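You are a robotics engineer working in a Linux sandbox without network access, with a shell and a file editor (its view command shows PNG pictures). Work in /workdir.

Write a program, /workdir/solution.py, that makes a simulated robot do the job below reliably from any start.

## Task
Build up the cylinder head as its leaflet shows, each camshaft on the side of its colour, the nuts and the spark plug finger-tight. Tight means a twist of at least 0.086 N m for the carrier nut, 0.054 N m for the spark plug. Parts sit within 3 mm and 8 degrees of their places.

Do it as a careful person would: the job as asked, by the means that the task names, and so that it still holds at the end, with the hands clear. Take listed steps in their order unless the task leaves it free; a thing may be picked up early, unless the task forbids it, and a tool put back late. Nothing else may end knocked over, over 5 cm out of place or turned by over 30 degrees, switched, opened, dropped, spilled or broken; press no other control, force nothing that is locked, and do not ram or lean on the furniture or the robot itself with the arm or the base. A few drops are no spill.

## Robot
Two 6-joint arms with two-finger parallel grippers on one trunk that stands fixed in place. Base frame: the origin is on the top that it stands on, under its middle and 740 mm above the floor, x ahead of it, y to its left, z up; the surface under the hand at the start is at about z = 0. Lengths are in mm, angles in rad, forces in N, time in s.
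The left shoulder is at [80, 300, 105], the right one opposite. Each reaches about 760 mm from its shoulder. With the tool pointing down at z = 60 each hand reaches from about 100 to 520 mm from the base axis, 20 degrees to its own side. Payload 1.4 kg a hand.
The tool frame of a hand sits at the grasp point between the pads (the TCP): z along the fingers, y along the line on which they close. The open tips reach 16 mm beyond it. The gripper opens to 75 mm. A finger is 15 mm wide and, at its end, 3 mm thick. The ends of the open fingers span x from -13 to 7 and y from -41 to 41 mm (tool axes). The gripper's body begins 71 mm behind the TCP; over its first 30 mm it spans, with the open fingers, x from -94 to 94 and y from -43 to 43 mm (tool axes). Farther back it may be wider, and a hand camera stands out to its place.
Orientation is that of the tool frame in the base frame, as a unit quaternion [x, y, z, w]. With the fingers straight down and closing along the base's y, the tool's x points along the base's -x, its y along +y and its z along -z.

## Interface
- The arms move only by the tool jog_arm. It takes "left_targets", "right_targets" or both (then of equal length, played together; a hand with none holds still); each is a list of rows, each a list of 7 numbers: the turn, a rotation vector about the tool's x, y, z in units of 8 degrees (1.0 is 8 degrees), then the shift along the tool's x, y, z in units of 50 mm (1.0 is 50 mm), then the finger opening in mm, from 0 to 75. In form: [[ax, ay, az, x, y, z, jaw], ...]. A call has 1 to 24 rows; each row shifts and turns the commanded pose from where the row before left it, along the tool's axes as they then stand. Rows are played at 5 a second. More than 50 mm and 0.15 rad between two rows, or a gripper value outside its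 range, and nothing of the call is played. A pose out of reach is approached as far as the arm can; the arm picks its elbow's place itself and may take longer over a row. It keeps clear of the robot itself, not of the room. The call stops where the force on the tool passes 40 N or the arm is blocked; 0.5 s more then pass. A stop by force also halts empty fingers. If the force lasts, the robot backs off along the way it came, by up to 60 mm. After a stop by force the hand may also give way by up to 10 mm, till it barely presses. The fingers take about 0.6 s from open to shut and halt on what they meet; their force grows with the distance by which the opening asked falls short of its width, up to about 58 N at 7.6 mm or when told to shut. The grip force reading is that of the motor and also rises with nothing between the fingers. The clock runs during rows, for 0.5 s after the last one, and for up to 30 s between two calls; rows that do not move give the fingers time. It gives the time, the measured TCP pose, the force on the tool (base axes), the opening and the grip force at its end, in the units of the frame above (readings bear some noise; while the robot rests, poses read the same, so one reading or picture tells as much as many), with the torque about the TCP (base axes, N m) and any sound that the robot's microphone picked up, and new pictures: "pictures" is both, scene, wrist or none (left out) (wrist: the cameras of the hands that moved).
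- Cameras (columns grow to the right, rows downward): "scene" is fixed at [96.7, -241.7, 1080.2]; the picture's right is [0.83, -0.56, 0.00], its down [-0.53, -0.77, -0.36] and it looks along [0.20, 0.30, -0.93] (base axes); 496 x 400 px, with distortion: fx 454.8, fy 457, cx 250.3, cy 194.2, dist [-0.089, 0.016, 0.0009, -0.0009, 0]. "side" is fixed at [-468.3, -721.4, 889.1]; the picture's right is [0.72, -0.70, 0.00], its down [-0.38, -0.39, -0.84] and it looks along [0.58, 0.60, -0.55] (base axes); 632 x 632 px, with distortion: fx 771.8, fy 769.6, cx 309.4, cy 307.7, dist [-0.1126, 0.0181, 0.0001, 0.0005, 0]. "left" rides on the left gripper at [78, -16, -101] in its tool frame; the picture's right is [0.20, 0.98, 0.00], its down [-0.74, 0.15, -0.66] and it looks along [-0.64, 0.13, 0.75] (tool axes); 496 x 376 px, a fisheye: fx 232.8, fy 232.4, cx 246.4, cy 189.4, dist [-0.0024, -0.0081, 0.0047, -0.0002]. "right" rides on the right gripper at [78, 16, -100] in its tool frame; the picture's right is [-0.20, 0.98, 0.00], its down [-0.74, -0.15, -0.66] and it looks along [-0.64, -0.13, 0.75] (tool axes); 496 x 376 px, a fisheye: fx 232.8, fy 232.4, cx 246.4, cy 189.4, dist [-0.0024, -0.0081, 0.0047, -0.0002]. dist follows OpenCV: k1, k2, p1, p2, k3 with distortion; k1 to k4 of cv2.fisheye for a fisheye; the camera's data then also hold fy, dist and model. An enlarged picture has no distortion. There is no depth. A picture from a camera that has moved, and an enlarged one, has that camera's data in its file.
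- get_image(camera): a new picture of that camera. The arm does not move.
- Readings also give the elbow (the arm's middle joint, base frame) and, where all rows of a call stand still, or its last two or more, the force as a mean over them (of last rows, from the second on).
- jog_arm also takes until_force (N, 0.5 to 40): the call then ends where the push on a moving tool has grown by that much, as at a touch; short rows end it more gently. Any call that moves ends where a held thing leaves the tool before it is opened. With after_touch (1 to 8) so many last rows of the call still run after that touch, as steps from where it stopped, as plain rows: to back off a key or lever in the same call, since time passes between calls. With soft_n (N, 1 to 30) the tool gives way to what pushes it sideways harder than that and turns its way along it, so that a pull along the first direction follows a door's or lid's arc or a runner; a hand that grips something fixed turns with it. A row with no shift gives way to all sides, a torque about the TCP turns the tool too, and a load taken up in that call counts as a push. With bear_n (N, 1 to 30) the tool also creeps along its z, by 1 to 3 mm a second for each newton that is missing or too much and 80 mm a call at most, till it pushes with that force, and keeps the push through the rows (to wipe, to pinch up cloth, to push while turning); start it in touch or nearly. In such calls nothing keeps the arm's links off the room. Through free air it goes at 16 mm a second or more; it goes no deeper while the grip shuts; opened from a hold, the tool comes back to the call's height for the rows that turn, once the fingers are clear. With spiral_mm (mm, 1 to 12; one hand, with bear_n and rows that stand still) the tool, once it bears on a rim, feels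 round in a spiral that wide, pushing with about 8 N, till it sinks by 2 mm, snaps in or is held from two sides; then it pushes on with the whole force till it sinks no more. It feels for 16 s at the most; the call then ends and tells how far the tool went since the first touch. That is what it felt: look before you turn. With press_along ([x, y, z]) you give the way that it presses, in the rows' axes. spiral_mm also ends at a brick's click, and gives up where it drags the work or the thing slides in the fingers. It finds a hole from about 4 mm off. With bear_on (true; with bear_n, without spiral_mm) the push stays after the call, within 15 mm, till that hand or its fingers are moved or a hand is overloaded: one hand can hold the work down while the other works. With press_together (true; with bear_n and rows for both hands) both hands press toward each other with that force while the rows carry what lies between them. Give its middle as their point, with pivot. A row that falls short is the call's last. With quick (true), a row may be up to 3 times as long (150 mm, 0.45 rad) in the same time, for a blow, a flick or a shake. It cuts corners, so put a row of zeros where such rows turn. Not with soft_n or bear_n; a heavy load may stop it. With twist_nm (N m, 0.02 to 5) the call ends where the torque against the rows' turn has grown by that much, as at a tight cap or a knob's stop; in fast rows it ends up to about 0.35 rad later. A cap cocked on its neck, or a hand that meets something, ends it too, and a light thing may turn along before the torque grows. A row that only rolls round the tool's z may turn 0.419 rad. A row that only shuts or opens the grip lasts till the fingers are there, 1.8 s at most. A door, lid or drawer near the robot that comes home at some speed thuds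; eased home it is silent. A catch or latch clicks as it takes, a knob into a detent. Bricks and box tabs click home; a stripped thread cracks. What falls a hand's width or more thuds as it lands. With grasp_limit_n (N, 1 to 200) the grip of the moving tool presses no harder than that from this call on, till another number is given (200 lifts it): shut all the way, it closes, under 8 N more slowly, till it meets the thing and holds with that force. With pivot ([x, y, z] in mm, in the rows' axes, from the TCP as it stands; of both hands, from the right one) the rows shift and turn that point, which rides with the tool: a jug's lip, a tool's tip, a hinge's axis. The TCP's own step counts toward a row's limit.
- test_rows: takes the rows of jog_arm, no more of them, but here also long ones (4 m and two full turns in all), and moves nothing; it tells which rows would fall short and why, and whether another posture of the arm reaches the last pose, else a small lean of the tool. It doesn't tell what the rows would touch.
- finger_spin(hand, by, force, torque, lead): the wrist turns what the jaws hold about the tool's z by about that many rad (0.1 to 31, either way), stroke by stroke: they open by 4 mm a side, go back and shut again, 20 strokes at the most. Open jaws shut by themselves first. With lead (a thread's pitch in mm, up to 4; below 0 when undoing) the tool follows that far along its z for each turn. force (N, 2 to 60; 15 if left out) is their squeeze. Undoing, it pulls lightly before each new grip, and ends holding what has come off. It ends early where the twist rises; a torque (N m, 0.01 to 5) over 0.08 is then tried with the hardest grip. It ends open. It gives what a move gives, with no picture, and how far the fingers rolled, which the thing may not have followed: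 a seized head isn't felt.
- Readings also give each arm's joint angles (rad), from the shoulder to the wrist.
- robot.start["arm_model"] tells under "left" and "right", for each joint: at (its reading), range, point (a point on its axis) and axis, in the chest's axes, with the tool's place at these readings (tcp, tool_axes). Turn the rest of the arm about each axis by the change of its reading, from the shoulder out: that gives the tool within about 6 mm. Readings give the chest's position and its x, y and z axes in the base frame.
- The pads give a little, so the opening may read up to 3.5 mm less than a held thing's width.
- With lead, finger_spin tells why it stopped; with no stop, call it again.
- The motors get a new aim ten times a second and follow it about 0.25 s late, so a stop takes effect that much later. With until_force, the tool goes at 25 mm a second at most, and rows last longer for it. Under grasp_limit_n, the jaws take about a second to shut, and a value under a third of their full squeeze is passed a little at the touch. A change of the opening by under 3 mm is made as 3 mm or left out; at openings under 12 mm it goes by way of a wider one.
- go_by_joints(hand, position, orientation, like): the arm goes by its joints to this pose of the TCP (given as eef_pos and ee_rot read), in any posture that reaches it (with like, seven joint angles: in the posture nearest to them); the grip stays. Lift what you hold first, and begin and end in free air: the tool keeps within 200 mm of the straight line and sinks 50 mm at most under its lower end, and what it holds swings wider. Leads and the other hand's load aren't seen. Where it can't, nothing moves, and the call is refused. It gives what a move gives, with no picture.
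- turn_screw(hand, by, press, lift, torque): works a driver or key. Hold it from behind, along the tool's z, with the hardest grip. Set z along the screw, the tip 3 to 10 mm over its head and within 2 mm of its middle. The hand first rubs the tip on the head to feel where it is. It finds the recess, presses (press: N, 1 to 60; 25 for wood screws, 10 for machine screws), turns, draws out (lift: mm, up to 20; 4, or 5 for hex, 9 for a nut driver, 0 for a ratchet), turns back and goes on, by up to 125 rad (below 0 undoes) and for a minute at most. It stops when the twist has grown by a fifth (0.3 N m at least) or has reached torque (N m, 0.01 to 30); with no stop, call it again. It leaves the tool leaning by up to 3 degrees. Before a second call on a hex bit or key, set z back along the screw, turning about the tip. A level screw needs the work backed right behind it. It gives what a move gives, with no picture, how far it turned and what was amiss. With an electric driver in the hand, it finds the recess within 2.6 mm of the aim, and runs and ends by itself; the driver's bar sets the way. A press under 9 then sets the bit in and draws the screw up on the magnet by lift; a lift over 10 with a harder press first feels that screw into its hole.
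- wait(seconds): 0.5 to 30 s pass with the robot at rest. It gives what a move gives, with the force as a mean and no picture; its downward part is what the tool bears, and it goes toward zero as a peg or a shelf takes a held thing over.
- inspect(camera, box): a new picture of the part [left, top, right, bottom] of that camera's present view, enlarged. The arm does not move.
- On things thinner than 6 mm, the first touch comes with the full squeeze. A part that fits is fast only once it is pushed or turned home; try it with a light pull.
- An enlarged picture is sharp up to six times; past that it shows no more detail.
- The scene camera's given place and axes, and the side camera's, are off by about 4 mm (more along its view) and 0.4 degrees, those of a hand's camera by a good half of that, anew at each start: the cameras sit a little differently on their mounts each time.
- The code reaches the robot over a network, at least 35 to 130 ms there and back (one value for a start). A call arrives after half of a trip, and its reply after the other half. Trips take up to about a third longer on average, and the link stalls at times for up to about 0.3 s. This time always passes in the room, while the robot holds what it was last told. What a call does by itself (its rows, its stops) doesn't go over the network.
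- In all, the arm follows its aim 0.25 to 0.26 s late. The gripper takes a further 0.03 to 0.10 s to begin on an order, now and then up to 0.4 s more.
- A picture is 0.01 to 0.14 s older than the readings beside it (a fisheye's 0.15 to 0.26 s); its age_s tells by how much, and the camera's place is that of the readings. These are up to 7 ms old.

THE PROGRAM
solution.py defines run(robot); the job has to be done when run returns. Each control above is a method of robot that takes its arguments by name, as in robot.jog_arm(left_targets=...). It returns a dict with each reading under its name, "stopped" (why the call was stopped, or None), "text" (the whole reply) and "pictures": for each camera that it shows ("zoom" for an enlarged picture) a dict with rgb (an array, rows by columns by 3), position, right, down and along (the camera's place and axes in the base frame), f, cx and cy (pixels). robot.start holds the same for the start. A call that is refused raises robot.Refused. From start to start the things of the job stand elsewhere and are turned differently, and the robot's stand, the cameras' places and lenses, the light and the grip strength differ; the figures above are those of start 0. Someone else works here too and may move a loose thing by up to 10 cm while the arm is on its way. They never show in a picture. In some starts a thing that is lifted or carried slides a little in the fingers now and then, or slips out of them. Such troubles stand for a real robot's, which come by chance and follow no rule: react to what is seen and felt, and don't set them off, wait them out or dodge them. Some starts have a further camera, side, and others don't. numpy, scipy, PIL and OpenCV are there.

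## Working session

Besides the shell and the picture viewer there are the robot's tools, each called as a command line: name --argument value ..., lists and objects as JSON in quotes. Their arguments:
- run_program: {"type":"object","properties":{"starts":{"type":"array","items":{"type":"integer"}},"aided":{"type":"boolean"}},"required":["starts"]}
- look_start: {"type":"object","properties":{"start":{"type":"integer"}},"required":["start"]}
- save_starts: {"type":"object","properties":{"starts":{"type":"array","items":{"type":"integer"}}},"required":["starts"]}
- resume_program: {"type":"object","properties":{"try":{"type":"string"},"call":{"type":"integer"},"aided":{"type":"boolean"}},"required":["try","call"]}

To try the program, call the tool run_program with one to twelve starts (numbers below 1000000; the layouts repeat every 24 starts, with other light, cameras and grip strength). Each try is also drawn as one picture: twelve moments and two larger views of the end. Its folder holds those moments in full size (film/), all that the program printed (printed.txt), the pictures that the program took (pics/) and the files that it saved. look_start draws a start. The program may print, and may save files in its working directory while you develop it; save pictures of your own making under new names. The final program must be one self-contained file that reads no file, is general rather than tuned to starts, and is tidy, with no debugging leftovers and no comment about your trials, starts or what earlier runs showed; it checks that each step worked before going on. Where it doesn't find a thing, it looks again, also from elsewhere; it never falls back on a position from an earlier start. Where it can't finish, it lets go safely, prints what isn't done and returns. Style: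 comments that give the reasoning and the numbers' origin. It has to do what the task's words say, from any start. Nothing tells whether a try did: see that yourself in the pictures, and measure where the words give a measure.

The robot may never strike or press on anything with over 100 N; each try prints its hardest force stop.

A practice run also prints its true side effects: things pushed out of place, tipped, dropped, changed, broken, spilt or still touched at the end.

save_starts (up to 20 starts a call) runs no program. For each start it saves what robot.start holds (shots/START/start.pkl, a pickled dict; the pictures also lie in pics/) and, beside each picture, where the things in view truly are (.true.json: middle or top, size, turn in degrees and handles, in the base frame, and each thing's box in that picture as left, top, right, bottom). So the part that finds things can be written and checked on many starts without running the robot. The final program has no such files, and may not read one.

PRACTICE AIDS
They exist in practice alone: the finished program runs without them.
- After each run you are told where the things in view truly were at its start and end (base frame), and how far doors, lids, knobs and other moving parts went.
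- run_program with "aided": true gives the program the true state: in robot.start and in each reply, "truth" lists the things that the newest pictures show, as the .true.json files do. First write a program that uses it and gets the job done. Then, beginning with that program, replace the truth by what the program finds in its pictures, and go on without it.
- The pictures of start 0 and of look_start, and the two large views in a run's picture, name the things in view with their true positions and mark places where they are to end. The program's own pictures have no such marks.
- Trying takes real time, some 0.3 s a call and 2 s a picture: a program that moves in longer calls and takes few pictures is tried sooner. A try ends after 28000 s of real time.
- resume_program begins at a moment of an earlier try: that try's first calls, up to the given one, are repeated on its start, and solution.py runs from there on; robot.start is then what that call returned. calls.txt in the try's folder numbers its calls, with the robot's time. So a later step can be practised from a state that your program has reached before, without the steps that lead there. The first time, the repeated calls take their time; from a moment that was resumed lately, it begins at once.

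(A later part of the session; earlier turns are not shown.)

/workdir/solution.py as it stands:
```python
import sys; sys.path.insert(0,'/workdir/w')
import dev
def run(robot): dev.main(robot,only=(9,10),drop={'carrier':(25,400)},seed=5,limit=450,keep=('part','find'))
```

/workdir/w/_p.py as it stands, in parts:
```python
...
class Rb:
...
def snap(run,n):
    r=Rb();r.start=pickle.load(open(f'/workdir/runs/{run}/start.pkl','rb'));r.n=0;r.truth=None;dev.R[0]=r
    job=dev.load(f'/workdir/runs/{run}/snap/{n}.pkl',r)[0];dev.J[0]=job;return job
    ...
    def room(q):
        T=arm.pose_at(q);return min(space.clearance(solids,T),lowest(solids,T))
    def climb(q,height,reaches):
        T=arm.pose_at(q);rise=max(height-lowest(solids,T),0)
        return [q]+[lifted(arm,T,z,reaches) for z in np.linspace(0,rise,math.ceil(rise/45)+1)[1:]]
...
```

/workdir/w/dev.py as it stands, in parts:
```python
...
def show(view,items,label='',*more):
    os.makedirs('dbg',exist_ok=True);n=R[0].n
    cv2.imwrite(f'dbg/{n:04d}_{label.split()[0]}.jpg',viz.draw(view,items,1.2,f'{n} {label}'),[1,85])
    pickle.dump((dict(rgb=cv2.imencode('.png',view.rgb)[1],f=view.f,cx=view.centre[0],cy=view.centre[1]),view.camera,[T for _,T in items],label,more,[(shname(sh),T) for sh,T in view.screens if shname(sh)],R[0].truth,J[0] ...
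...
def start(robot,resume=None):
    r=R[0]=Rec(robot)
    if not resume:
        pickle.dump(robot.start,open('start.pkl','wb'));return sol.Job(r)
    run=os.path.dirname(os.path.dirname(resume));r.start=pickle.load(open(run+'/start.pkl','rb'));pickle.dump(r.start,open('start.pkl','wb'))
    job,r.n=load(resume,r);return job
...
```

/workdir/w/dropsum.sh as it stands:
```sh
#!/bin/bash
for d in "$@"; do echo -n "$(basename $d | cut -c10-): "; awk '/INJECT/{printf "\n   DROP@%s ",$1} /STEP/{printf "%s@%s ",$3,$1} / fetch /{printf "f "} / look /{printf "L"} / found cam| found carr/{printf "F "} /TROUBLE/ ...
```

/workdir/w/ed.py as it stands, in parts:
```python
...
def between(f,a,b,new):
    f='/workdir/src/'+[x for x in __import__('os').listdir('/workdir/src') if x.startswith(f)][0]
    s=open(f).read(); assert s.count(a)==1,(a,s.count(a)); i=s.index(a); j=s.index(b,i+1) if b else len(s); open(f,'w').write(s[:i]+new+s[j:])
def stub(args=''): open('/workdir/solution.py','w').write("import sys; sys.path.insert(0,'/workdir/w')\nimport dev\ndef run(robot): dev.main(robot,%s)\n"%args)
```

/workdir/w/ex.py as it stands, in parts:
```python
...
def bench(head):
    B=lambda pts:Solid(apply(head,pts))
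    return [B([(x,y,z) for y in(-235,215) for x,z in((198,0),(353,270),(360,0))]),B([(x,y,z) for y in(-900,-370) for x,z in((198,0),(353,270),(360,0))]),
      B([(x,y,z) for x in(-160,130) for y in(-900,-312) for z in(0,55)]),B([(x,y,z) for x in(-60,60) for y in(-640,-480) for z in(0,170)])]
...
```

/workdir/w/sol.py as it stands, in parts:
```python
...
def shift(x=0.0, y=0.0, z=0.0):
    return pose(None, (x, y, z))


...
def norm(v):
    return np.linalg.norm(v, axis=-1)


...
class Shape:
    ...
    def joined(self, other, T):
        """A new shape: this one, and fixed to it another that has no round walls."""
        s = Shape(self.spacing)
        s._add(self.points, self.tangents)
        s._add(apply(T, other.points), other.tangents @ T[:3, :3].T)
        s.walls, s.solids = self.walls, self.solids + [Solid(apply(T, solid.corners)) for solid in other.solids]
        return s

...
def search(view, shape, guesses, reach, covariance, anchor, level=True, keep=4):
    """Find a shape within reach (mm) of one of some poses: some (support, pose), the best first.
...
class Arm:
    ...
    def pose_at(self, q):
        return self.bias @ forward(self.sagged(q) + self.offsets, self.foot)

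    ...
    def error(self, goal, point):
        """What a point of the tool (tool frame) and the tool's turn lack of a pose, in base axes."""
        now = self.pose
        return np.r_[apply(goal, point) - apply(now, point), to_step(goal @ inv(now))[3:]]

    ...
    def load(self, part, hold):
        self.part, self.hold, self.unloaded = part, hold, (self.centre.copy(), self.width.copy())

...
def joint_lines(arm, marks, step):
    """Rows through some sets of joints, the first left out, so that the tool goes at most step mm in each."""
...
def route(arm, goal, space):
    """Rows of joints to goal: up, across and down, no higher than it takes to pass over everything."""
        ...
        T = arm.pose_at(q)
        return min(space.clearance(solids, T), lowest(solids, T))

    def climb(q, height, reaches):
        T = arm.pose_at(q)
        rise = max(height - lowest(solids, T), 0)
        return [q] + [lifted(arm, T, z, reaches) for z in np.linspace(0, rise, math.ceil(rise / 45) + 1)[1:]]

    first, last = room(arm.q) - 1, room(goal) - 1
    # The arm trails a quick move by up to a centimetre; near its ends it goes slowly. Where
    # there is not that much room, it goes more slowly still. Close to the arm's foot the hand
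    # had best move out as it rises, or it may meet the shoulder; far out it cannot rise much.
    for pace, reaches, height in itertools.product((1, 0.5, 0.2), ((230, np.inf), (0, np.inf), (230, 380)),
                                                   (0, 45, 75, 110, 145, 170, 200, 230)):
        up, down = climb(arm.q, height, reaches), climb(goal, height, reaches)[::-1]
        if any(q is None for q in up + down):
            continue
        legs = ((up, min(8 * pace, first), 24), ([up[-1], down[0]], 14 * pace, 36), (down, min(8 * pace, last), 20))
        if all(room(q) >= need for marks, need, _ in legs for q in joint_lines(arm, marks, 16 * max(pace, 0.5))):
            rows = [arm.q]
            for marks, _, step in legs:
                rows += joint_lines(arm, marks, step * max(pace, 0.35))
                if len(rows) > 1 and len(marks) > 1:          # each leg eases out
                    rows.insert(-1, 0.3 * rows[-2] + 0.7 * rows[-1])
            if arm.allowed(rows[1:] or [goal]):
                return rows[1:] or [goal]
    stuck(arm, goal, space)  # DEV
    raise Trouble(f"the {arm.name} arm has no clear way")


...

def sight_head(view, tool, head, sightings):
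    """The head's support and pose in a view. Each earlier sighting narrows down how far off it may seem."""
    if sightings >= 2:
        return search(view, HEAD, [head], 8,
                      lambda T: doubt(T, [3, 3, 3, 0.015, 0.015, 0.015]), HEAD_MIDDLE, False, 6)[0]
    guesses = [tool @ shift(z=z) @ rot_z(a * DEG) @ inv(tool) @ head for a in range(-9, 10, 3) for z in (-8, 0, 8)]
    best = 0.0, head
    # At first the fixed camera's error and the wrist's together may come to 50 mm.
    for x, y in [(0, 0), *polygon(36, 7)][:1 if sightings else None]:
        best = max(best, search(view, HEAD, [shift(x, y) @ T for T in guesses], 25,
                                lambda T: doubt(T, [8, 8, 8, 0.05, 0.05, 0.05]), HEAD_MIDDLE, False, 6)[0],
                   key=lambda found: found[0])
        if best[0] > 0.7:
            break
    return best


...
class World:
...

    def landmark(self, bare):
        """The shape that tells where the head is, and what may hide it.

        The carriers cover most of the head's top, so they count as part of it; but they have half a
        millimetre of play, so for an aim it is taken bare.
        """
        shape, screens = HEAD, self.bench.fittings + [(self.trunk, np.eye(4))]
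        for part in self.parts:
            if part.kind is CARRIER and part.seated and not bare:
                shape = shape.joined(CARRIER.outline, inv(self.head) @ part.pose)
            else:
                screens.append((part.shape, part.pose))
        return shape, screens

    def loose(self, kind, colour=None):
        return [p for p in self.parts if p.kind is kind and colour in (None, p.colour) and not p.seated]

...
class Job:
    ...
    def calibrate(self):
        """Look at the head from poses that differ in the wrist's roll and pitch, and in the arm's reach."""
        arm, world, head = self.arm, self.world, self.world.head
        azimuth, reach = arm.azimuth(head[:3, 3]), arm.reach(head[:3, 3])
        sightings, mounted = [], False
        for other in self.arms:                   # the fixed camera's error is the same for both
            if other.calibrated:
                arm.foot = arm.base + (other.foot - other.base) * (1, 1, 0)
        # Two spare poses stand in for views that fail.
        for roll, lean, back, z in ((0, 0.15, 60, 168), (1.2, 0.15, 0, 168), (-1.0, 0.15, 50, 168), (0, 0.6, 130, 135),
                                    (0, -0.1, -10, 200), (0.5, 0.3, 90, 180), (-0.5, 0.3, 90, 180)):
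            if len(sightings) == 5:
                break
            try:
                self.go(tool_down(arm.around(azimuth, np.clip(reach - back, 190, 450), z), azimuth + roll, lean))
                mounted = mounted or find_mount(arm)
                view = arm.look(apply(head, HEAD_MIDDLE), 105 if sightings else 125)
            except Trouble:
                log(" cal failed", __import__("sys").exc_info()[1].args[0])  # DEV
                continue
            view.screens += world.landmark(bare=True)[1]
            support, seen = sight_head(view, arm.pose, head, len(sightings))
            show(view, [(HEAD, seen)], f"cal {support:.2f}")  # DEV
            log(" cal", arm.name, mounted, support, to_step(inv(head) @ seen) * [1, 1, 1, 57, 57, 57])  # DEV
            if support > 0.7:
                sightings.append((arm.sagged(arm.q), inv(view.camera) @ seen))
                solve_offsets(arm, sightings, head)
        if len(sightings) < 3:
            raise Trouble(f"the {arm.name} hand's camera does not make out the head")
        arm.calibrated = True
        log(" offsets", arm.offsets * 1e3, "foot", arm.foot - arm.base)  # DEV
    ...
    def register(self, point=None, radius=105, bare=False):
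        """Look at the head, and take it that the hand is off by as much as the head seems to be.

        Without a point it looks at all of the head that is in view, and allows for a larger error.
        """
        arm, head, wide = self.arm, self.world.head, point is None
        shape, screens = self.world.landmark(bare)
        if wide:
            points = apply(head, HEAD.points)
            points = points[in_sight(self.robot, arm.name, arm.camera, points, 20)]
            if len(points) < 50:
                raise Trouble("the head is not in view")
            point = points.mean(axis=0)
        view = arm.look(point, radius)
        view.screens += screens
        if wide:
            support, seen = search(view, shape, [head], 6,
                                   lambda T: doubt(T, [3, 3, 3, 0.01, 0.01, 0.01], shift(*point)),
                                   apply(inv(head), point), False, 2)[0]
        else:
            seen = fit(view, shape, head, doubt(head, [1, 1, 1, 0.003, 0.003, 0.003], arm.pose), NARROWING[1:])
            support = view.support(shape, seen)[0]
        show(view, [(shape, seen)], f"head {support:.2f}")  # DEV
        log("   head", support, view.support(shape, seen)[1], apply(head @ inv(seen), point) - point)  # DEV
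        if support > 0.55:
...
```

```bash
cd /workdir; cat > w/moved.py <<'EOF'
import pickle,sys,numpy as np
f=open(sys.argv[1]+'/rec.pkl','rb');prev={}
st=pickle.load(open(sys.argv[1]+'/start.pkl','rb'))
known=[(x['name'],np.array(x['centre'])) for x in (st['truth']['things'] if isinstance(st['truth'],dict) else st['truth'])]
while True:
    try: n,name,k,r=pickle.load(f)
    except EOFError: break
    t=r.get('truth')
    if not t: continue
    for x in (t['things'] if isinstance(t,dict) else t):
        c=np.array(x['centre'])
        if any(w in x['name'] for w in sys.argv[2:]) and not any(nm==x['name'] and np.linalg.norm(c-p)<3 for nm,p in known):
            print(n,x['name'],c,x['tilt']);known.append((x['name'],c))
EOF
python3 w/moved.py runs/048_start73 dowel tappet nut; grep -v "faint\|spare\|faces\|loose" runs/048_start73/log.txt | sed -n '/^117 /,$p' | cut -c1-170 | head -70; cat src/55_kinds.py
```

```text
261 bucket tappet [130.  34.  11.] 0
261 dowel pin [230. 262.   5.] 90
262 dowel pin [237. 295.   5.] 90
117  deliver [193. -85. 24.] 2.47 0.00 -180.00
121    held 0.79 0.79 16.60 [-0. -0.13 0.1 -0.24 -0.03 0.11] | T [-170. -162. 38.] off [5.3 -0.8 1.4] tilt 122/122
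125     z 4.50 [-0.15 -0.67 4.25] [-1.5, -1.0, 0.2] | T [-174. -162. 24.] off [6.1 -1.3 1.1] tilt 121/120
126     z 1.00 [0.58 0.4 1.78] [-0.7, 0.1, 0.1] | T [-174. -160. 22.] off [5.4 -0.4 1.5] tilt 120/120
127     z -2.50 [0.72 1.14 -2.84] [-1.1, -0.6, -0.1] | T [-173. -160. 17.] off [6.3 -1.1 1.1] tilt 120/120
128     z -6.00 [-0.38 -0.37 -7.42] [1.9, 0.1, 0.0] | T [-174. -162. 12.] off [6.4 -1.6 0.7] tilt 121/120
129     z -9.50 [0.31 0.92 -7.31] [-0.6, -0.6, 2.5] | T [-174. -160. 13.] off [5.7 -1. 1.5] tilt 120/120
130     z -13.00 [-1.08 1.59 -7.62] [-0.4, -1.7, 2.9] | T [-175. -160. 12.] off [6.1 -1.6 0.8] tilt 120/119
130    unload [2.24 -1.96 -5.57 8.54 -15.32 4.33] [0.3 0.94 3.31 -1.79 9.19 -1.61]
131     TRUEC [192.0, -81.0, 11.0] 150.00 109
132     TRUEC [196.0, -83.0, 9.0] -120.00 90
132    risen [14.97 -8.77 8.88]
137  fetch carrier [186. -81. 9.] right grasp 55 0.55 17.09
141    part 0.77 [10.44 -0.39 -2.16] [0.12 -1.58 -1.62] | T [-169. -163. 9.] off [0.6 -2.6 2.4] tilt 90/90
142  fetch carrier [196. -82. 9.] right grasp 55 0.57 17.11
145    part 0.73 [0.89 0.5 -4.03] [-0.05 0.26 -0.96] | T [-169. -163. 9.] off [-0.3 -3.1 4.3] tilt 90/90
147    part 0.76 [-1.22 0.46 0.69] [0.2 -0.18 0.52] | T [-169. -163. 9.] off [0.9 -3.6 3.6] tilt 90/90
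152    grasp [0.53 -0.24 0.07] gap 17.60 56.80
153    load [0. -5.97 3.13 5.25 0. 0. ]
154    held 0.68 0.48 17.60 [0.15 -0.49 -0.48 -0.85 0.36 0.01] | T [-168. -161. 28.] off [0.7 -3. -0.3] tilt 90/89
155  deliver [188. -85. 11.] 2.11 0.00 -0.00
158    held 0.73 0.67 17.60 [0.45 0.13 -1.2 0.12 0.69 -0.03] | T [-178. -167. 41.] off [3.9 -2.8 3.5] tilt 32/31
160     z 4.50 [-0.67 -0.35 3.99] [0.0, -0.5, 1.0] | T [-177. -165. 27.] off [3.7 -4.7 4.3] tilt 31/30
161     z 1.00 [0.49 -0.15 1.74] [0.4, -0.4, 0.5] | T [-176. -165. 25.] off [3.5 -4.8 4.5] tilt 31/30
162     z -2.50 [0.38 -0.14 -2.26] [1.6, -0.1, 0.0] | T [-176. -165. 21.] off [3.6 -4.9 4.5] tilt 31/30
163     z -6.00 [-0.74 -1.11 -6.04] [-0.9, 0.7, 1.0] | T [-177. -166. 17.] off [3.7 -4.9 4.3] tilt 31/30
164     z -9.50 [-1.09 -0.13 -9.25] [-1.3, -0.9, -0.7] | T [-177. -165. 14.] off [4.1 -4.9 4.5] tilt 31/30
165     z -13.00 [0.55 0.61 -10.57] [0.6, -0.3, 1.6] | T [-176. -164. 12.] off [3.5 -4.5 3.8] tilt 31/30
166     z -16.50 [0.18 2.49 -10.03] [-1.7, -1.1, 5.3] | T [-176. -163. 12.] off [3.8 -5.3 3.2] tilt 30/29
166    unload [0.69 -4.7 -2.69 7.38 -7.74 2.2 ] [-0.73 1.03 -3.63 -1.04 4.64 -2.76]
167     TRUEC [190.0, -84.0, 12.0] -59.00 26
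168     TRUEC [196.0, -89.0, 9.0] -57.00 0
168    risen [12.13 -12.24 11.23]
172  fetch carrier [580. -216. 9.] right grasp 3 2.63 8.83
176    part 0.79 [-3.29 -0.49 -2.74] [-0.14 -0.06 -0.44] | T [213. -294. 9.] off [2.7 1.4 3.3] tilt 0/0
179    part 0.78 [-0.44 1.22 -0.22] [-0.08 -0.06 0.26] | T [213. -294. 9.] off [3.2 0.2 0.7] tilt 0/0
186     TRUEC [579.0, -213.0, 9.0] -100.00 0
186    grasp [0.08 -0.87 -0.12] gap 16.70 57.10
187    load [0. -4.9 -8.94 -7.28 0. 0. ]
188    held 0.85 0.78 16.70 [-0.5 0.05 0.03 0.72 0.13 -0.1 ] | T [207. -294. 16.] off [2.6 1.9 0.1] tilt 2/3
188  deliver seat 4.38 0.00 -0.01
191    head 0.89 754 [-0.58 0.88 -0.12]
192    held 0.84 0.85 16.70 [0.02 -0.02 0.05 0.12 0.02 -0.09] | T [-2. -49. 150.] off [0.2 -0.4 0.6] tilt 1/2
197    head 0.88 610 [-0.23 0.49 -0.18]
197    aim [0.15 -0.39 0.44] [0.39 -0.28 -0.04]
198     dip 26.50 [0.06 1.12 26.41] | T [0. -51. 134.] off [-0.2 -0.2 0.6] tilt 1/1
199     z 23.00 [-0.23 0.99 23.19] [3.0, 4.9, 2.0] | T [0. -52. 130.] off [0.2 -0.9 -0.2] tilt 0/0
200     z 19.50 [0.37 0.53 19.68] [3.8, 6.2, 2.2] | T [0. -52. 127.] off [-0.4 -0.5 0.3] tilt 0/0
201     z 16.00 [0.15 0.65 15.26] [2.3, 5.1, 1.0] | T [0. -52. 123.] off [-0.2 -0.6 0.7] tilt 0/0
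202     z 12.50 [0.67 0.66 11.81] [3.4, 5.3, 1.5] | T [1. -52. 119.] off [0.3 -0.6 0.2] tilt 0/0
203     z 9.00 [0.6 0.75 7.95] [2.3, 4.4, -0.6] | T [1. -52. 115.] off [0.4 -0.7 0.1] tilt 0/0
204     z 5.50 [0.49 0.21 5.12] [2.4, 5.0, 1.6] | T [0. -52. 113.] off [-0.5 -0.2 0.9] tilt 0/0
205     z 2.00 [0.38 0.47 3.62] [3.8, 5.0, 2.1] | T [0. -52. 111.] off [-0.4 -0.5 0.4] tilt 0/0
206     z -1.50 [-0.35 0.21 0.43] [3.2, 5.4, 2.6] | T [0. -53. 107.] off [0.4 -1.2 -0.4] tilt 0/0
207     z -5.00 [0.25 0.06 0.21] [0.1, 1.6, 4.9] | T [0. -53. 107.] off [-0.2 -1.1 -0.2] tilt 0/0
207    unload [-2.31 -21.91 -5.5 -6.22 4.99 0.53] [0.26 9.46 2.46 3.1 2.99 -0.83]
208     TRUEC [365.0, 27.0, 107.0] -90.00 0
209    risen [-0.43 0.09 10.57]
210    head 0.82 512 [0.57 -1.09 -0.24]
211    part 0.78 [-0.71 -0.5 0.2 ] [0.09 0.32 -0.12] | T [0. -53. 107.] off [0.5 -0.6 -0.4] tilt 0/0
211   confirm carrier [-0.08 -0.47 0.19] 0.23
211 SNAP clock 396 real 669 cpu 103
211 STEP 1 carrier
229  fetch carrier [186. -81. 9.] right grasp 5 4.98 13.13
232    part 0.83 [11.86 -6.64 0.74] [0.29 -0.76 2.64] | T [-169. -169. 9.] off [-0.9 -2.4 -0.5] tilt 0/1
237  fetch carrier [198. -88. 9.] left grasp 2 3.71 6.22
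246    part 0.67 [-3.99 -6.46 0.57] [0.26 -1.83 -0.22] | T [-169. -169. 9.] off [3.1 4.1 -0.3] tilt 0/1
247  fetch carrier [194. -94. 9.] left grasp 1 1.57 3.73
250    part 0.80 [1.23 -0.13 0.01] [0.21 -0.48 0.28] | T [-169. -169. 9.] off [1.9 4.2 0.3] tilt 0/2
252    part 0.69 [0.33 0.47 1.98] [-0.19 0.81 -0.05] | T [-169. -169. 9.] off [1.6 3.8 -1.7] tilt 0/1


# ---------------------------------------------------------------------------
# The kinds of parts: how each can lie, how it can be held, how it is seated.
# ---------------------------------------------------------------------------
SPINS = [rot_z(k * 15 * DEG) for k in range(24)]
ANY_SPIN = [(0.0, T) for T in SPINS]
# Far off, the fingers have to lean outward; close to the arm's foot, inward.
PITCHES = (0.1, 0.25, 0.4, 0.55, 0.7, 0.85, -0.1, -0.3, -0.45, -0.6, -0.75)


class Grasp:
    """The tool's pose in a part's frame, the width it closes on, and how much less it is liked.

    One that comes at the part askew turns into the grasp closed, as the jaws square the part to themselves.
    """

    def __init__(self, T, width, cost=0.0, closed=None):
        self.pose, self.width, self.cost, self.closed = T, width, cost, closed or self


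def pinch(floor, pitch):
    """A pinch across y, the fingers pitched toward x, their lowest corner at the height floor."""
    return tool_down((0, 0, floor + BLADE_FRONT * abs(math.sin(pitch))), 0, pitch) @ shift(z=-TIP_Z)


def upright_grasps(floor, width):
    return [Grasp(pinch(floor, pitch), width, 3 * (pitch - 0.2) ** 2) for pitch in PITCHES]


def rolled(degrees, height=9.0):
    """A carrier's turn about its length, which is a bar 18 mm square."""
    return shift(z=height) @ rot_x(degrees * DEG) @ shift(z=-height)


def carrier_grasps():
    """Pinches of the middle, from any face. One that has fallen over is held high, to leave room to topple it.

    Where a carrier lies close beside the head, the hand has to lean away from that.
    """
    grasps = upright_grasps(4.0, 18.0)
    for face in (0, 90, 180, -90):
        for plain in upright_grasps(11.5 if face else 8.0, 18.0):
            square = Grasp(rolled(face) @ plain.pose, 18.0, plain.cost)
            grasps += [square] * bool(face)
            grasps += [Grasp(rolled(face) @ rolled(roll, 13) @ plain.pose, 18.0, plain.cost + 2 + abs(roll) / 5, square)
                       for roll in (15, -15, 25, -25)]
    return grasps


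def corner_grasps(grasps):
    """Pinches of a nut by its corners, for where the hand has no room to face two flats."""
    return [Grasp(rot_z(yaw * DEG) @ flat.pose, 14.8, flat.cost + abs(yaw) / 10)
            for flat in grasps for yaw in (0, 10, -10, 20, -20, 30)]


def camshaft_grasps(depth=7.0, pitches=(0.0, 0.2, 0.4), slides=(0.0,)):
    """Pinches of a lobe to a depth past the axis, from any side of it and with the camera toward either end."""
    grasps = []
    # The jaws meet the base circle, or one of them the nose's very end. From its flank they may squeeze it round.
    plain, flanks = (0, 12, 22, 32, 80, 90, 100, 148, 164, 180), (46, 62, 115, 130)
    for angle in sorted({wrap(side * angle, 360) for angle in plain + flanks for side in SIGNS}):
        roll = angle * DEG
        nose = -LOBE_RISE * math.sin(roll)
        low, high = min(-LOBE_BASE, nose - LOBE_NOSE), max(LOBE_BASE, nose + LOBE_NOSE)
        floor = -depth if high - low < 2 * LOBE_BASE + 0.1 else min(-depth, LOBE_RISE * math.cos(roll) - 3.5)
        for y, slide, side, pitch in itertools.product((VALVE_Y, -VALVE_Y), slides, SIGNS, pitches):
            T = rot_y(roll) @ shift((low + high) / 2, y + slide) @ rot_z(side * np.pi / 2) @ pinch(floor, pitch)
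            # The lobe nearer the sprocket is at the centre of mass; held by the other, the shaft tips.
            cost = abs(pitch) + (y < 0) * 5 + (high - low - 2 * LOBE_BASE) / 5 + 6 * (abs(angle) in flanks)
            grasps.append(Grasp(T, high - low, cost + abs(slide) / 4))
    return grasps


class Kind:
    """What all parts of a kind share.

    shape, outline  a fine and a quick model
    least           the share of their edges that a picture must bear out; shiny steel shows fewer
    turns           those that leave a part as it was
    seatings        the (cost, turn) with which it may sit in its seat
    entry           how far above that seat it first meets the head
    drop            from how far above it may be let go, to slide home by itself
    thread          how far it screws down, and its pitch
    rests, falls    the ways in which it is laid out, and further ones in which it may land
    """

    def __init__(self, name, count, shape, outline, least, middle, grasps=(), turns=(np.eye(4),), seatings=(),
                 entry=0.0, drop=1.8, thread=None):
        self.name, self.count, self.shape, self.outline, self.least = name, count, shape, outline, least
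        self.middle, self.radius = np.array(middle, float), norm(shape.corners - middle).max()
        self.grasps, self.turns, self.seatings, self.entry, self.thread = grasps, turns, seatings, entry, thread
        self.drop, self.long = drop, self.radius > 50
        self.rests, self.falls = [], []
        self.last_resorts = []                    # further grasps, for a part that lies in a tight spot

    def rest(self, turn=np.eye(4), period=0, raised=0.0, fallen=False):
        """Add a way to lie, which looks the same again after period degrees about the vertical."""
        corners = apply(turn, self.shape.corners)
        x, y, _ = apply(turn, self.middle)
        (self.falls if fallen else self.rests).append(
            (shift(-x, -y, raised - corners[:, 2].min()) @ turn, period * DEG))
        return self


TAPPET = Kind("tappet", 4, tappet_shape(1.5), tappet_shape(2.5), 0.5, (0, 0, 11), upright_grasps(14.0, 26.0),
              SPINS, ANY_SPIN, 17.5, 6.0).rest()
PLUG = Kind("spark plug", 1, plug_shape(1.5), plug_shape(2.5), 0.42, (0, 0, 36), upright_grasps(47.0, 10.6),
            SPINS, ANY_SPIN, 10.8, thread=(6.0, 1.0)).rest(raised=11.0)
DOWEL = Kind("dowel", 2, dowel_shape(1.0), dowel_shape(1.5), 0.6, (0, 0, 12), upright_grasps(13.5, 10.0),
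             SPINS, ANY_SPIN, 11.0, 4.5).rest()
CARRIER = Kind("carrier", 2, carrier_shape(2.0), carrier_shape(4.0), 0.6, (0, 0, 9), carrier_grasps(),
               SPINS[::12], ANY_SPIN[::12], 31.0, 4.5).rest(period=180)
CARRIER.rest(rolled(90), 360, 1.1, fallen=True).rest(rolled(180), 180, fallen=True)
NUT = Kind("nut", 4, nut_shape(1.0), nut_shape(1.5, chamfers=False), 0.5, (0, 0, 5.5), upright_grasps(3.2, 12.8),
           SPINS[::4], ANY_SPIN, 13.0, thread=(8.1, 1.25)).rest(period=60)
NUT.last_resorts = corner_grasps(NUT.grasps)
# Top-heavy on the flat floor of its saddles, a camshaft rolls a millimetre, or 6 degrees, to one side. So it
# is laid against the side that it leans to, and midway between the stops of its two collars.
CAMSHAFT_LEAN = shift(-0.3, -0.3) @ rot_y(-2.5 * DEG)
CAMSHAFT = Kind("camshaft", 2, camshaft_shape(2.0), camshaft_shape(4.0, any_roll=True), 0.32, (0, 9, 0),
                camshaft_grasps(), seatings=[(0.0, CAMSHAFT_LEAN)], entry=8.5, drop=2.2)
CAMSHAFT.rest(rot_x(6.6 * DEG), period=360)
CAMSHAFT.last_resorts = camshaft_grasps(4.0, (-0.25, 0.1, 0.35, 0.6, 0.8), (0, -5, 5))
CAMSHAFT_ANY_ROLL = camshaft_shape(2.0, any_roll=True)
RACK = Kind("camshaft rest", 1, rack_shape(3.0), rack_shape(5.0), 0.55, (0, 0, 10)).rest(period=180)
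RACK_SLOTS = [turn @ shift(x, 0, 34) for turn in SPINS[::12] for x in (-42, 42)]
STAND = Kind("plug stand", 1, stand_shape(2.0), stand_shape(4.0), 0.55, (0, 0, 12)).rest(period=180)
KINDS = (CAMSHAFT, RACK, CARRIER, STAND, PLUG, TAPPET, NUT, DOWEL)         # the largest first
SURE_MERIT = 0.1                                  # how far over its kind's least a find is beyond doubt


class Part(Thing):
    def __init__(self, kind, T, merit, colour, fallen):
        super().__init__(kind.shape, T)
        self.kind, self.colour = kind, colour
        self.merit = merit                        # the share of all its edges that were seen as it was found
        # Print, and the corners of other things, can pass faintly for a small part that stands alone.
        self.sure = kind not in (TAPPET, DOWEL, NUT) or merit > kind.least + SURE_MERIT
        self.checked = self.seated = self.tight = False       # checked: measured against its seat
        self.tries = self.misses = 0              # how often it was gone for, and did not go in
        self.sought = False                       # since it was struck off
        self.origin = None                        # where it was last taken up
        self.askew = fallen or kind is CAMSHAFT   # whether it may lie any way, not just flat on the table

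    @property
    def middle(self):
        return apply(self.pose, self.kind.middle)
```

```bash
cd /workdir/w; ./E <<'EOF'
between('45','    first, last = room(arm.q) - 1','            rows = [arm.q]','''    first, last = room(arm.q) - 1, room(goal) - 1
    # The arm trails a quick move by up to a centimetre; near its ends it goes slowly. Where
    # there is not that much room, it goes more slowly still. Close to the arm's foot the hand
    # had best move out as it rises, or it may meet the shoulder; far out it cannot rise much.
    for pace, arch, reaches, height in itertools.product((1, 0.5, 0.2), (0, 0.3, 0.6),
                                                         ((230, np.inf), (0, np.inf), (230, 380)),
                                                         (0, 45, 75, 110, 145, 170, 200, 230)):
        up, down = climb(arm.q, height, reaches), climb(goal, height, reaches)[::-1]
        if any(q is None for q in up + down):
            continue
        # Nor can one that is tilted far sideways; but the shoulder can swing it over in an arch.
        across = [up[-1], *(q - (0, arch, 0, 0, 0, 0) for q in (up[-1], down[0]) if arch), down[0]]
        legs = ((up, min(8 * pace, first), 24), (across, 14 * pace, 36), (down, min(8 * pace, last), 20))
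        if all(room(q) >= need for marks, need, _ in legs for q in joint_lines(arm, marks, 16 * max(pace, 0.5))):
''')
between('65','    def landmark(self, bare):','    def loose(self','''    def landmark(self, kinds):
        """The shape that tells where the head is, with its seated parts of some kinds, and what may hide it."""
        shape, screens = HEAD, self.bench.fittings + [(self.trunk, np.eye(4))]
        for part in self.parts:
            if part.seated and part.kind in kinds:
                shape = shape.joined(part.kind.outline, inv(self.head) @ part.pose)
            else:
                screens.append((part.shape, part.pose))
        return shape, screens

''')
sub('20','and fixed to it another that has no round walls.','and fixed to it another, less the outlines of its round walls.')
sub('80','''        Without a point it looks at all of the head that is in view, and allows for a larger error.
''','''        Without a point it looks at all of the head that is in view, and allows for a larger error.
        The carriers cover most of the head's top, so they count as part of it; but they have half a
        millimetre of play, so for an aim it is taken bare.
''')
sub('80','self.world.landmark(bare)','self.world.landmark(() if bare else (CARRIER,))')
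sub('80','''        sightings, mounted = [], False
''','''        sightings, mounted, (shape, screens) = [], False, world.landmark(KINDS)
''')
sub('80','''            view.screens += world.landmark(bare=True)[1]
            support, seen = sight_head(view, arm.pose, head, len(sightings))
            show(view, [(HEAD, seen)]''','''            view.screens += screens
            support, seen = sight_head(view, arm.pose, shape, head, len(sightings))
            show(view, [(shape, seen)]''')
sub('50','def sight_head(view, tool, head, sightings):','def sight_head(view, tool, shape, head, sightings):')
sub('50','search(view, HEAD, [head], 8,','search(view, shape, [head], 8,')
sub('50','search(view, HEAD, [shift(x, y)','search(view, shape, [shift(x, y)')
EOF
grep -n "sight_head\|landmark" ../src/*.py; ./P <<'EOF'
for run,n in (('048_start71','stuck135'),('048_start69','stuck132'),('048_start69','stuck170'),('048_start65','stuck72')):
    job=snap(run,n);arm,goal,space=job.stuck;t=time.time()
    try:
        rows=route(arm,goal,space);print(run,len(rows),time.time()-t,[int(arm.pose_at(q)[2,3]) for q in rows])
    except Trouble as e: print(e)
EOF
```

```text
../src/50_calibrate.py:25:def sight_head(view, tool, shape, head, sightings):
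../src/65_world.py:31:    def landmark(self, kinds):
../src/80_job.py:105:        sightings, mounted, (shape, screens) = [], False, world.landmark(KINDS)
../src/80_job.py:122:            support, seen = sight_head(view, arm.pose, shape, head, len(sightings))
../src/80_job.py:201:        shape, screens = self.world.landmark(() if bare else (CARRIER,))
048_start71 34 0.3330097198486328 [63, 78, 93, 108, 123, 133, 138, 173, 208, 242, 275, 265, 256, 246, 237, 228, 219, 210, 202, 195, 187, 180, 172, 159, 145, 135, 131, 117, 104, 91, 77, 63, 54, 50]
048_start69 36 0.26705431938171387 [47, 64, 80, 92, 97, 114, 131, 148, 147, 147, 147, 147, 148, 149, 151, 154, 157, 160, 164, 169, 175, 181, 187, 195, 202, 211, 220, 230, 196, 161, 126, 102, 91, 77, 66, 62]
048_start69 37 0.2658231258392334 [47, 64, 81, 92, 97, 115, 132, 148, 143, 138, 134, 131, 129, 127, 127, 127, 129, 132, 135, 140, 146, 153, 160, 169, 179, 189, 201, 213, 226, 193, 159, 125, 101, 91, 73, 61, 55]
048_start65 38 0.24788761138916016 [59, 75, 92, 108, 124, 136, 141, 173, 204, 235, 228, 221, 215, 211, 206, 203, 200, 198, 196, 195, 195, 195, 195, 196, 198, 199, 202, 179, 155, 138, 131, 117, 104, 91, 77, 64, 55, 51]
```

run_program --starts '[66,71]' --aided true

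```text
start 66: the program ran to its end; ended at 634 s after 273 calls; force stops 0; side effects: none; picture: runs/049_start66/film.png
truly, at the start (base frame, mm): blue inlet camshaft middle [482.0, 602.0, 34.0], turned -102.0 degrees; red exhaust camshaft middle [163.0, 531.0, 18.0], turned 144.0 degrees; bucket tappet middle [502.0, 453.0, 11.0], turned -160.0 degrees; bucket tappet middle [228.0, 287.0, 11.0], turned 170.0 degrees; bucket tappet middle [95.0, 626.0, 11.0], turned 138.0 degrees; bucket tappet middle [261.0, 576.0, 11.0], turned 112.0 degrees; dowel pin middle [476.0, 335.0, 12.0], turned 96.0 degrees; cam carrier middle [150.0, 291.0, 9.0], turned -169.0 degrees; dowel pin middle [235.0, 358.0, 12.0], turned -42.0 degrees; cam carrier middle [361.0, 169.0, 9.0], turned 75.0 degrees; carrier nut middle [339.0, 225.0, 6.0], turned -27.0 degrees; carrier nut middle [543.0, 86.0, 6.0], turned 119.0 degrees; carrier nut middle [275.0, 238.0, 6.0], turned -129.0 degrees; carrier nut middle [196.0, 130.0, 6.0], turned -102.0 degrees; spark plug middle [487.0, 206.0, 48.0], turned -103.0 degrees; pin stand middle [496.0, 243.0, 12.0], turned -103.0 degrees
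truly, at the end (base frame, mm): blue inlet camshaft middle [482.0, 602.0, 34.0], turned -102.0 degrees; red exhaust camshaft middle [163.0, 531.0, 18.0], turned 144.0 degrees; bucket tappet middle [502.0, 453.0, 11.0], turned -160.0 degrees; bucket tappet middle [225.0, 287.0, 11.0], turned 168.0 degrees; bucket tappet middle [95.0, 626.0, 11.0], turned 138.0 degrees; bucket tappet middle [261.0, 576.0, 11.0], turned 112.0 degrees; dowel pin middle [476.0, 335.0, 12.0], turned 96.0 degrees; cam carrier middle [249.0, 285.0, 9.0], turned 177.0 degrees; dowel pin middle [235.0, 358.0, 12.0], turned -42.0 degrees; cam carrier middle [365.0, 328.0, 107.0], turned 90.0 degrees; carrier nut middle [339.0, 225.0, 6.0], turned -27.0 degrees; carrier nut middle [543.0, 86.0, 6.0], turned 119.0 degrees; carrier nut middle [276.0, 238.0, 6.0], turned -129.0 degrees; carrier nut middle [196.0, 130.0, 6.0], turned -102.0 degrees; spark plug middle [487.0, 206.0, 48.0], turned -103.0 degrees
IMPASSE 10 a carrier could not be fitted (no hand can take the carrier where it lies)
END ok 1 calls 273 real 524 cpu 349

start 71: the program ran to its end; ended at 1888 s after 761 calls; force stops 0; side effects: none; picture: runs/049_start71/film.png
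truly, at the start (base frame, mm): blue inlet camshaft middle [462.0, 292.0, 34.0], turned -92.0 degrees; red exhaust camshaft middle [221.0, 126.0, 23.0], turned 10.0 degrees; bucket tappet middle [178.0, 46.0, 11.0], turned 0.0 degrees; bucket tappet middle [394.0, -32.0, 11.0], turned 103.0 degrees; bucket tappet middle [289.0, 192.0, 11.0], turned 3.0 degrees; bucket tappet middle [201.0, 237.0, 11.0], turned -75.0 degrees; dowel pin middle [402.0, -189.0, 12.0], turned 160.0 degrees; cam carrier middle [140.0, -29.0, 9.0], turned 112.0 degrees; dowel pin middle [210.0, -133.0, 12.0], turned -146.0 degrees; cam carrier middle [381.0, -103.0, 9.0], turned 63.0 degrees; carrier nut middle [219.0, 34.0, 6.0], turned 45.0 degrees; carrier nut middle [274.0, -136.0, 6.0], turned 2.0 degrees; carrier nut middle [102.0, -105.0, 6.0], turned -45.0 degrees; carrier nut middle [203.0, 191.0, 6.0], turned 85.0 degrees; spark plug middle [490.0, -161.0, 48.0], turned -94.0 degrees; large golden gear middle [377.0, -285.0, 19.0], turned -90.0 degrees
truly, at the end (base frame, mm): blue inlet camshaft middle [462.0, 292.0, 34.0], turned -92.0 degrees; red exhaust camshaft middle [221.0, 126.0, 23.0], turned 10.0 degrees; bucket tappet middle [178.0, 46.0, 11.0], turned 0.0 degrees; bucket tappet middle [395.0, -42.0, 11.0], turned 91.0 degrees; bucket tappet middle [289.0, 192.0, 11.0], turned 3.0 degrees; bucket tappet middle [201.0, 237.0, 11.0], turned -75.0 degrees; dowel pin middle [402.0, -189.0, 12.0], turned 160.0 degrees; cam carrier middle [366.0, 28.0, 107.0], turned -90.0 degrees; dowel pin middle [210.0, -133.0, 12.0], turned -146.0 degrees; cam carrier middle [395.0, -19.0, 16.0], turned -109.0 degrees; carrier nut middle [219.0, 34.0, 6.0], turned 45.0 degrees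; carrier nut middle [274.0, -136.0, 6.0], turned 2.0 degrees; carrier nut middle [102.0, -105.0, 6.0], turned -45.0 degrees; carrier nut middle [203.0, 191.0, 6.0], turned 85.0 degrees; spark plug middle [490.0, -161.0, 48.0], turned -94.0 degrees
IMPASSE 10 limit
END ok 1 calls 761 real 1549 cpu 1009
```

```bash
cd /workdir; w/dropsum.sh runs/049*; grep -v "faint\|spare\|faces\|loose" runs/049_start66/log.txt | sed -n '/INJECT (.carrier., 10/,$p' | cut -c1-170 | head -60;  grep -v "faint\|spare\|faces\|loose" runs/049_start71/log.txt | sed -n '/INJECT (.carrier., 10/,$p' | cut -c1-170 | head -70
```

```text
66: F F F F F LL0@44 f seat 
   DROP@60 LF 1@74 f [98  the fingers landed on something by] f seat 
   DROP@121 LF [129  no hand can take the carrier where] +LF ++LF ++LF ++LF ++LF ++LF ++LF f [179  the carrier is not where it was] LF f +LF [199  no hand can take the carrier where] +LF f [209  the carrier is not where it was] LF LF +LLF f +LF [255  no hand can take the carrier where] +LF ++LF +IMPASSE
71: F F F F F LLLLLLLL0@96 f seat 
   DROP@111 LF f [123  the carrier is not where it was] LF LF LLLF f +LF f f +LF f +LLF [182  no hand can take the carrier where] f seat 1@226 +LLLF f ++LF LF ++LLLLF f f seat 
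   DROP@302 LLLLLF LF F [361  the carrier is not where it was] LLLLLLF +LLLF LLF LF +LLF LF LLLF +LF LF LLLF f f f f +LLLLF LLF +LLLLLF LF +LF [693  no hand can take the carrier where] +LLLLF LLF [756  the carrier is not where it was] IMPASSE
121 INJECT ('carrier', 10) [143.29 293.99 45.51]
121 STOPPED the held thing left the tool (injected)
121 TROUBLE the left arm was stopped: the held thing left the tool (injected)
124     TRUEC [249.0, 285.0, 9.0] 177.00 0
128  look left [242. 263. 11.] 50.65
128  found carrier  [246. 292. 6.] 0.73
129    part 0.85 [-0.9 1.23 -1.62] [0.35 -0.42 0.19] | T [-116. -95. 9.] off [1.7 -2.9 4.1] tilt 0/1
129 TROUBLE no hand can take the carrier where it lies
130 TROUBLE no hand can take the carrier where it lies
135  look left [221. 284. 11.] 50.30
135  found carrier  [248. 291. 7.] 0.84
136    part 0.85 [-0.61 0.79 -1.43] [7.97 -0.68 -0.2 ] | T [-116. -95. 9.] off [0.1 -2.3 3.4] tilt 0/1
136 TROUBLE no hand can take the carrier where it lies
137 TROUBLE no hand can take the carrier where it lies
142  look left [242. 263. 11.] 25.86
142  found carrier  [246. 291. 7.] 0.72
143    part 0.82 [0.64 1.29 -1.65] [0.5 -0.76 0.17] | T [-116. -95. 9.] off [0.2 -2.6 3.7] tilt 0/1
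143 TROUBLE no hand can take the carrier where it lies
144 TROUBLE no hand can take the carrier where it lies
149  look left [239. 283. 11.] 12.75
149  found carrier  [247. 292. 6.] 0.77
150    part 0.84 [0.39 0.07 -0.5 ] [0.08 -0.4 -0.02] | T [-116. -95. 9.] off [0.1 -2.4 3.3] tilt 0/1
150 TROUBLE no hand can take the carrier where it lies
151 TROUBLE no hand can take the carrier where it lies
156  look left [363. 385. 136.] 7.82
156  found carrier  [244. 290. 9.] 0.69
156 TROUBLE no hand can take the carrier where it lies
157 TROUBLE no hand can take the carrier where it lies
162  look left [383. 226. 11.] 4.90
162  found carrier  [245. 292. 6.] 0.91
162 TROUBLE no hand can take the carrier where it lies
163 TROUBLE no hand can take the carrier where it lies
168  look left [170. 306. 11.] 3.89
168  found carrier  [248. 291. 7.] 0.85
169    part 0.86 [0. -1.2 -0.9] [5.54 0.26 0.05] | T [-116. -95. 9.] off [-0.6 0.6 2.6] tilt 0/1
169 TROUBLE no hand can take the carrier where it lies
170 TROUBLE no hand can take the carrier where it lies
174  look left [421. 547. 11.] 3.04
174  found carrier  [335. 462. 98.] 0.55
175    part 0.79 [-4.69 0.16 -0.34] [179.83 2.59 0.09] | T [0. -52. 107.] off [32.3 -128.3 9.7] tilt 0/92
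175  fetch carrier [330. 462. 97.] left grasp 165 3.41 17.82
178    head 0.83 914 [-0.32 -0.45 -0.56]
179    part 0.57 [-3.93 9.78 -3.2 ] [5.4 0.99 -13.72] | T [0. -52. 107.] off [36.2 -138.1 12.9] tilt 0/98
179 TROUBLE the carrier is not where it was
184  look left [299. 514. 11.] 39.67
184  found carrier  [362. 438. 92.] 0.48
185    part 0.76 [1.18 0.21 -1.53] [0.43 1.12 0.09] | T [0. -52. 107.] off [-1.1 -104.4 16.2] tilt 0/179
188    head 0.86 805 [-0.31 0.41 0.01]
189    head 0.90 449 [0.11 0.05 -0.22]
190    part 0.70 [-1.94 -0.77 -0.52] [-1. 1.32 0.39] | T [0. -52. 107.] off [0.8 -103.6 16.7] tilt 0/178
190   confirm carrier [-0.33 0.08 -0.31] 178.47
190  fetch carrier [362. 438. 89.] left grasp 110 2.90 17.35
193    head 0.87 949 [-0.11 0.41 -0.76]
194    part 0.52 [21.69 -0.23 -3.42] [179.08 -0.54 -1.18] | T [0. -52. 107.] off [-21.6 -103.8 21.7] tilt 0/2
194 TROUBLE the carrier is not where it was
199  look left [363. 385. 136.] 35.31
199  found carrier  [245. 291. 7.] 0.95
199 TROUBLE no hand can take the carrier where it lies
200 TROUBLE no hand can take the carrier where it lies
205  look left [362. 532. 11.] 30.64
302 INJECT ('carrier', 10) [363.22 -31.66 62.73]
302 STOPPED the held thing left the tool (injected)
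302 TROUBLE the left arm was stopped: the held thing left the tool (injected)
305     TRUEC [395.0, -19.0, 16.0] -109.00 164
310  look left [360. 80. 136.] 35.14
314  look left [402. -51. 11.] 31.85
318  look left [494. 101. 11.] 17.17
322  look left [360. 80. 136.] 5.90
326  look left [214. 80. 11.] 4.79
326  found carrier  [394. 182. 101.] 0.51
327    part 0.34 [-31.01 -12.99 -0.16] [-10.71 0.02 -0.42] | T [1. -52. 107.] off [-2. -140.8 6.6] tilt 0/90
331  look left [400. 227. 11.] 45.37
331  found carrier  [331. 135. 106.] 0.53
332    part 0.60 [13.12 -0.4 1.51] [-0.18 0.18 -0.13] | T [1. -52. 107.] off [17. -106.2 -0.9] tilt 0/2
345  found carrier  [359. 132. 107.] 0.60
349    head 0.87 839 [0.83 0.6 0.74]
350    head 0.87 669 [-0.01 -0.04 -0.03]
351    part 0.42 [-0.48 1.7 0.51] [170.93 -0.58 1.38] | T [1. -52. 107.] off [2.6 -105.4 -0.7] tilt 0/172
354    head 0.84 799 [0.46 -0.69 0.96]
355    head 0.90 471 [0.12 0.05 -0.17]
356    part 0.34 [-3.87 -2.02 -9.03] [179.66 1.37 -1.62] | T [1. -52. 107.] off [6. -101.7 8.8] tilt 0/176
359    head 0.93 565 [0.09 -0.77 0.22]
360    head 0.89 576 [-0.01 -0.01 -0.03]
361    part 0.39 [-1.61 6.48 -8.34] [2.74 0.26 -1.76] | T [1. -52. 107.] off [3.7 -110.2 8.1] tilt 0/5
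361 TROUBLE the carrier is not where it was
367  look left [314. 197. 11.] 17.81
371  look left [500. 81. 11.] 8.34
375  look left [226. 100. 11.] 6.31
379  look left [360. 80. 136.] 5.44
383  look left [421. -64. 11.] 3.90
387  look left [419. 301. 11.] 3.36
400  found carrier  [358. 132. 107.] 0.60
404    head 0.87 835 [0.38 -0.16 0.78]
405    head 0.87 661 [0.15 -0.13 0.15]
406    part 0.37 [-0.16 1.73 -0.12] [170.29 -0.67 2.14] | T [1. -52. 107.] off [2.4 -105.4 -0.2] tilt 0/172
409    head 0.85 797 [0.94 -0.68 1.06]
410    head 0.91 469 [0.14 0. -0.16]
411    part 0.30 [-1.53 -7.97 0.99] [172.3 0.61 1.43] | T [1. -52. 107.] off [3.8 -95.8 -1.3] tilt 0/174
414    head 0.91 579 [0.78 0.05 0.28]
415    head 0.90 588 [0.03 0.02 0.01]
416    part 0.38 [-1.54 6.52 -8.22] [3.19 -0.08 -1.71] | T [1. -52. 107.] off [3.8 -110.2 7.9] tilt 0/6
416 TROUBLE the carrier is not where it was
421  look left [360. 80. 136.] 8.85
425  look left [289. 176. 11.] 6.37
429  look left [469. 167. 11.] 3.41
429  found carrier  [560. 173. 10.] 0.72
430    part 0.46 [-0.28 8.65 8.8 ] [-11.66 0.19 -0.39] | T [30. -99. 16.] off [-170.5 -199.9 -2.7] tilt 164/90
434  look left [509. 223. 11.] 28.67
438  look left [597. 311. 12.] 9.17
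438  found carrier  [558. 124. 9.] 0.64
439    part 0.46 [-0.39 -19.55 11.79] [-11.4 -0.46 1.72] | T [30. -99. 16.] off [-168.1 -122.2 -4.7] tilt 164/90
443  look left [499. 121. 11.] 39.26
457  found carrier  [359. 132. 107.] 0.58
461    head 0.86 845 [1.11 1.01 0.45]
462    head 0.87 663 [0. -0.06 0.04]
463    part 0.42 [4.84 1.84 1.15] [174.46 -0.8 -1.08] | T [1. -52. 107.] off [-3.5 -105.6 -1.5] tilt 0/176
466    head 0.84 799 [0.75 -0.27 0.45]
467    head 0.90 466 [0.11 0.02 -0.21]
468    part 0.33 [-6.15 -8.98 4.97] [173.68 -0.77 4.11] | T [1. -52. 107.] off [7.5 -94.8 -5.3] tilt 0/175
471    head 0.91 548 [0.73 0.04 0.25]
472    head 0.90 559 [-0.01 0.02 0.02]
473    part 0.34 [-2.34 7.39 -7.29] [3.67 -1.01 -0.09] | T [1. -52. 107.] off [3.7 -111.1 7. ] tilt 0/5
473 TROUBLE the carrier is not where it was
478  look left [318. 212. 11.] 4.53
482  look left [486. -2. 11.] 3.96
482  found carrier  [429. 137. 98.] 0.41
483    part 0.42 [-0.65 -3.23 9.86] [-1.27 0.97 -13.03] | T [1. -52. 107.] off [-68. -105.5 -1. ] tilt 0/89
487  look left [465. 186. 11.] 40.21
487  found carrier  [386. -12. 97.] 0.40
488    part 0.57 [-15.81 -9.02 -4.36] [-83.55 0.15 -0.26] | T [1. -52. 107.] off [-9.6 49.1 13.8] tilt 0/90
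```

```bash
cd /workdir/w; ./E <<'EOF'
stub("steps=11,drop={'carrier':(25,400),'camshaft':(25,330)},seed=7,limit=500,keep=('part','find')")
EOF
cat ../solution.py
```

```text
import sys; sys.path.insert(0,'/workdir/w')
import dev
def run(robot): dev.main(robot,steps=11,drop={'carrier':(25,400),'camshaft':(25,330)},seed=7,limit=500,keep=('part','find'))
```

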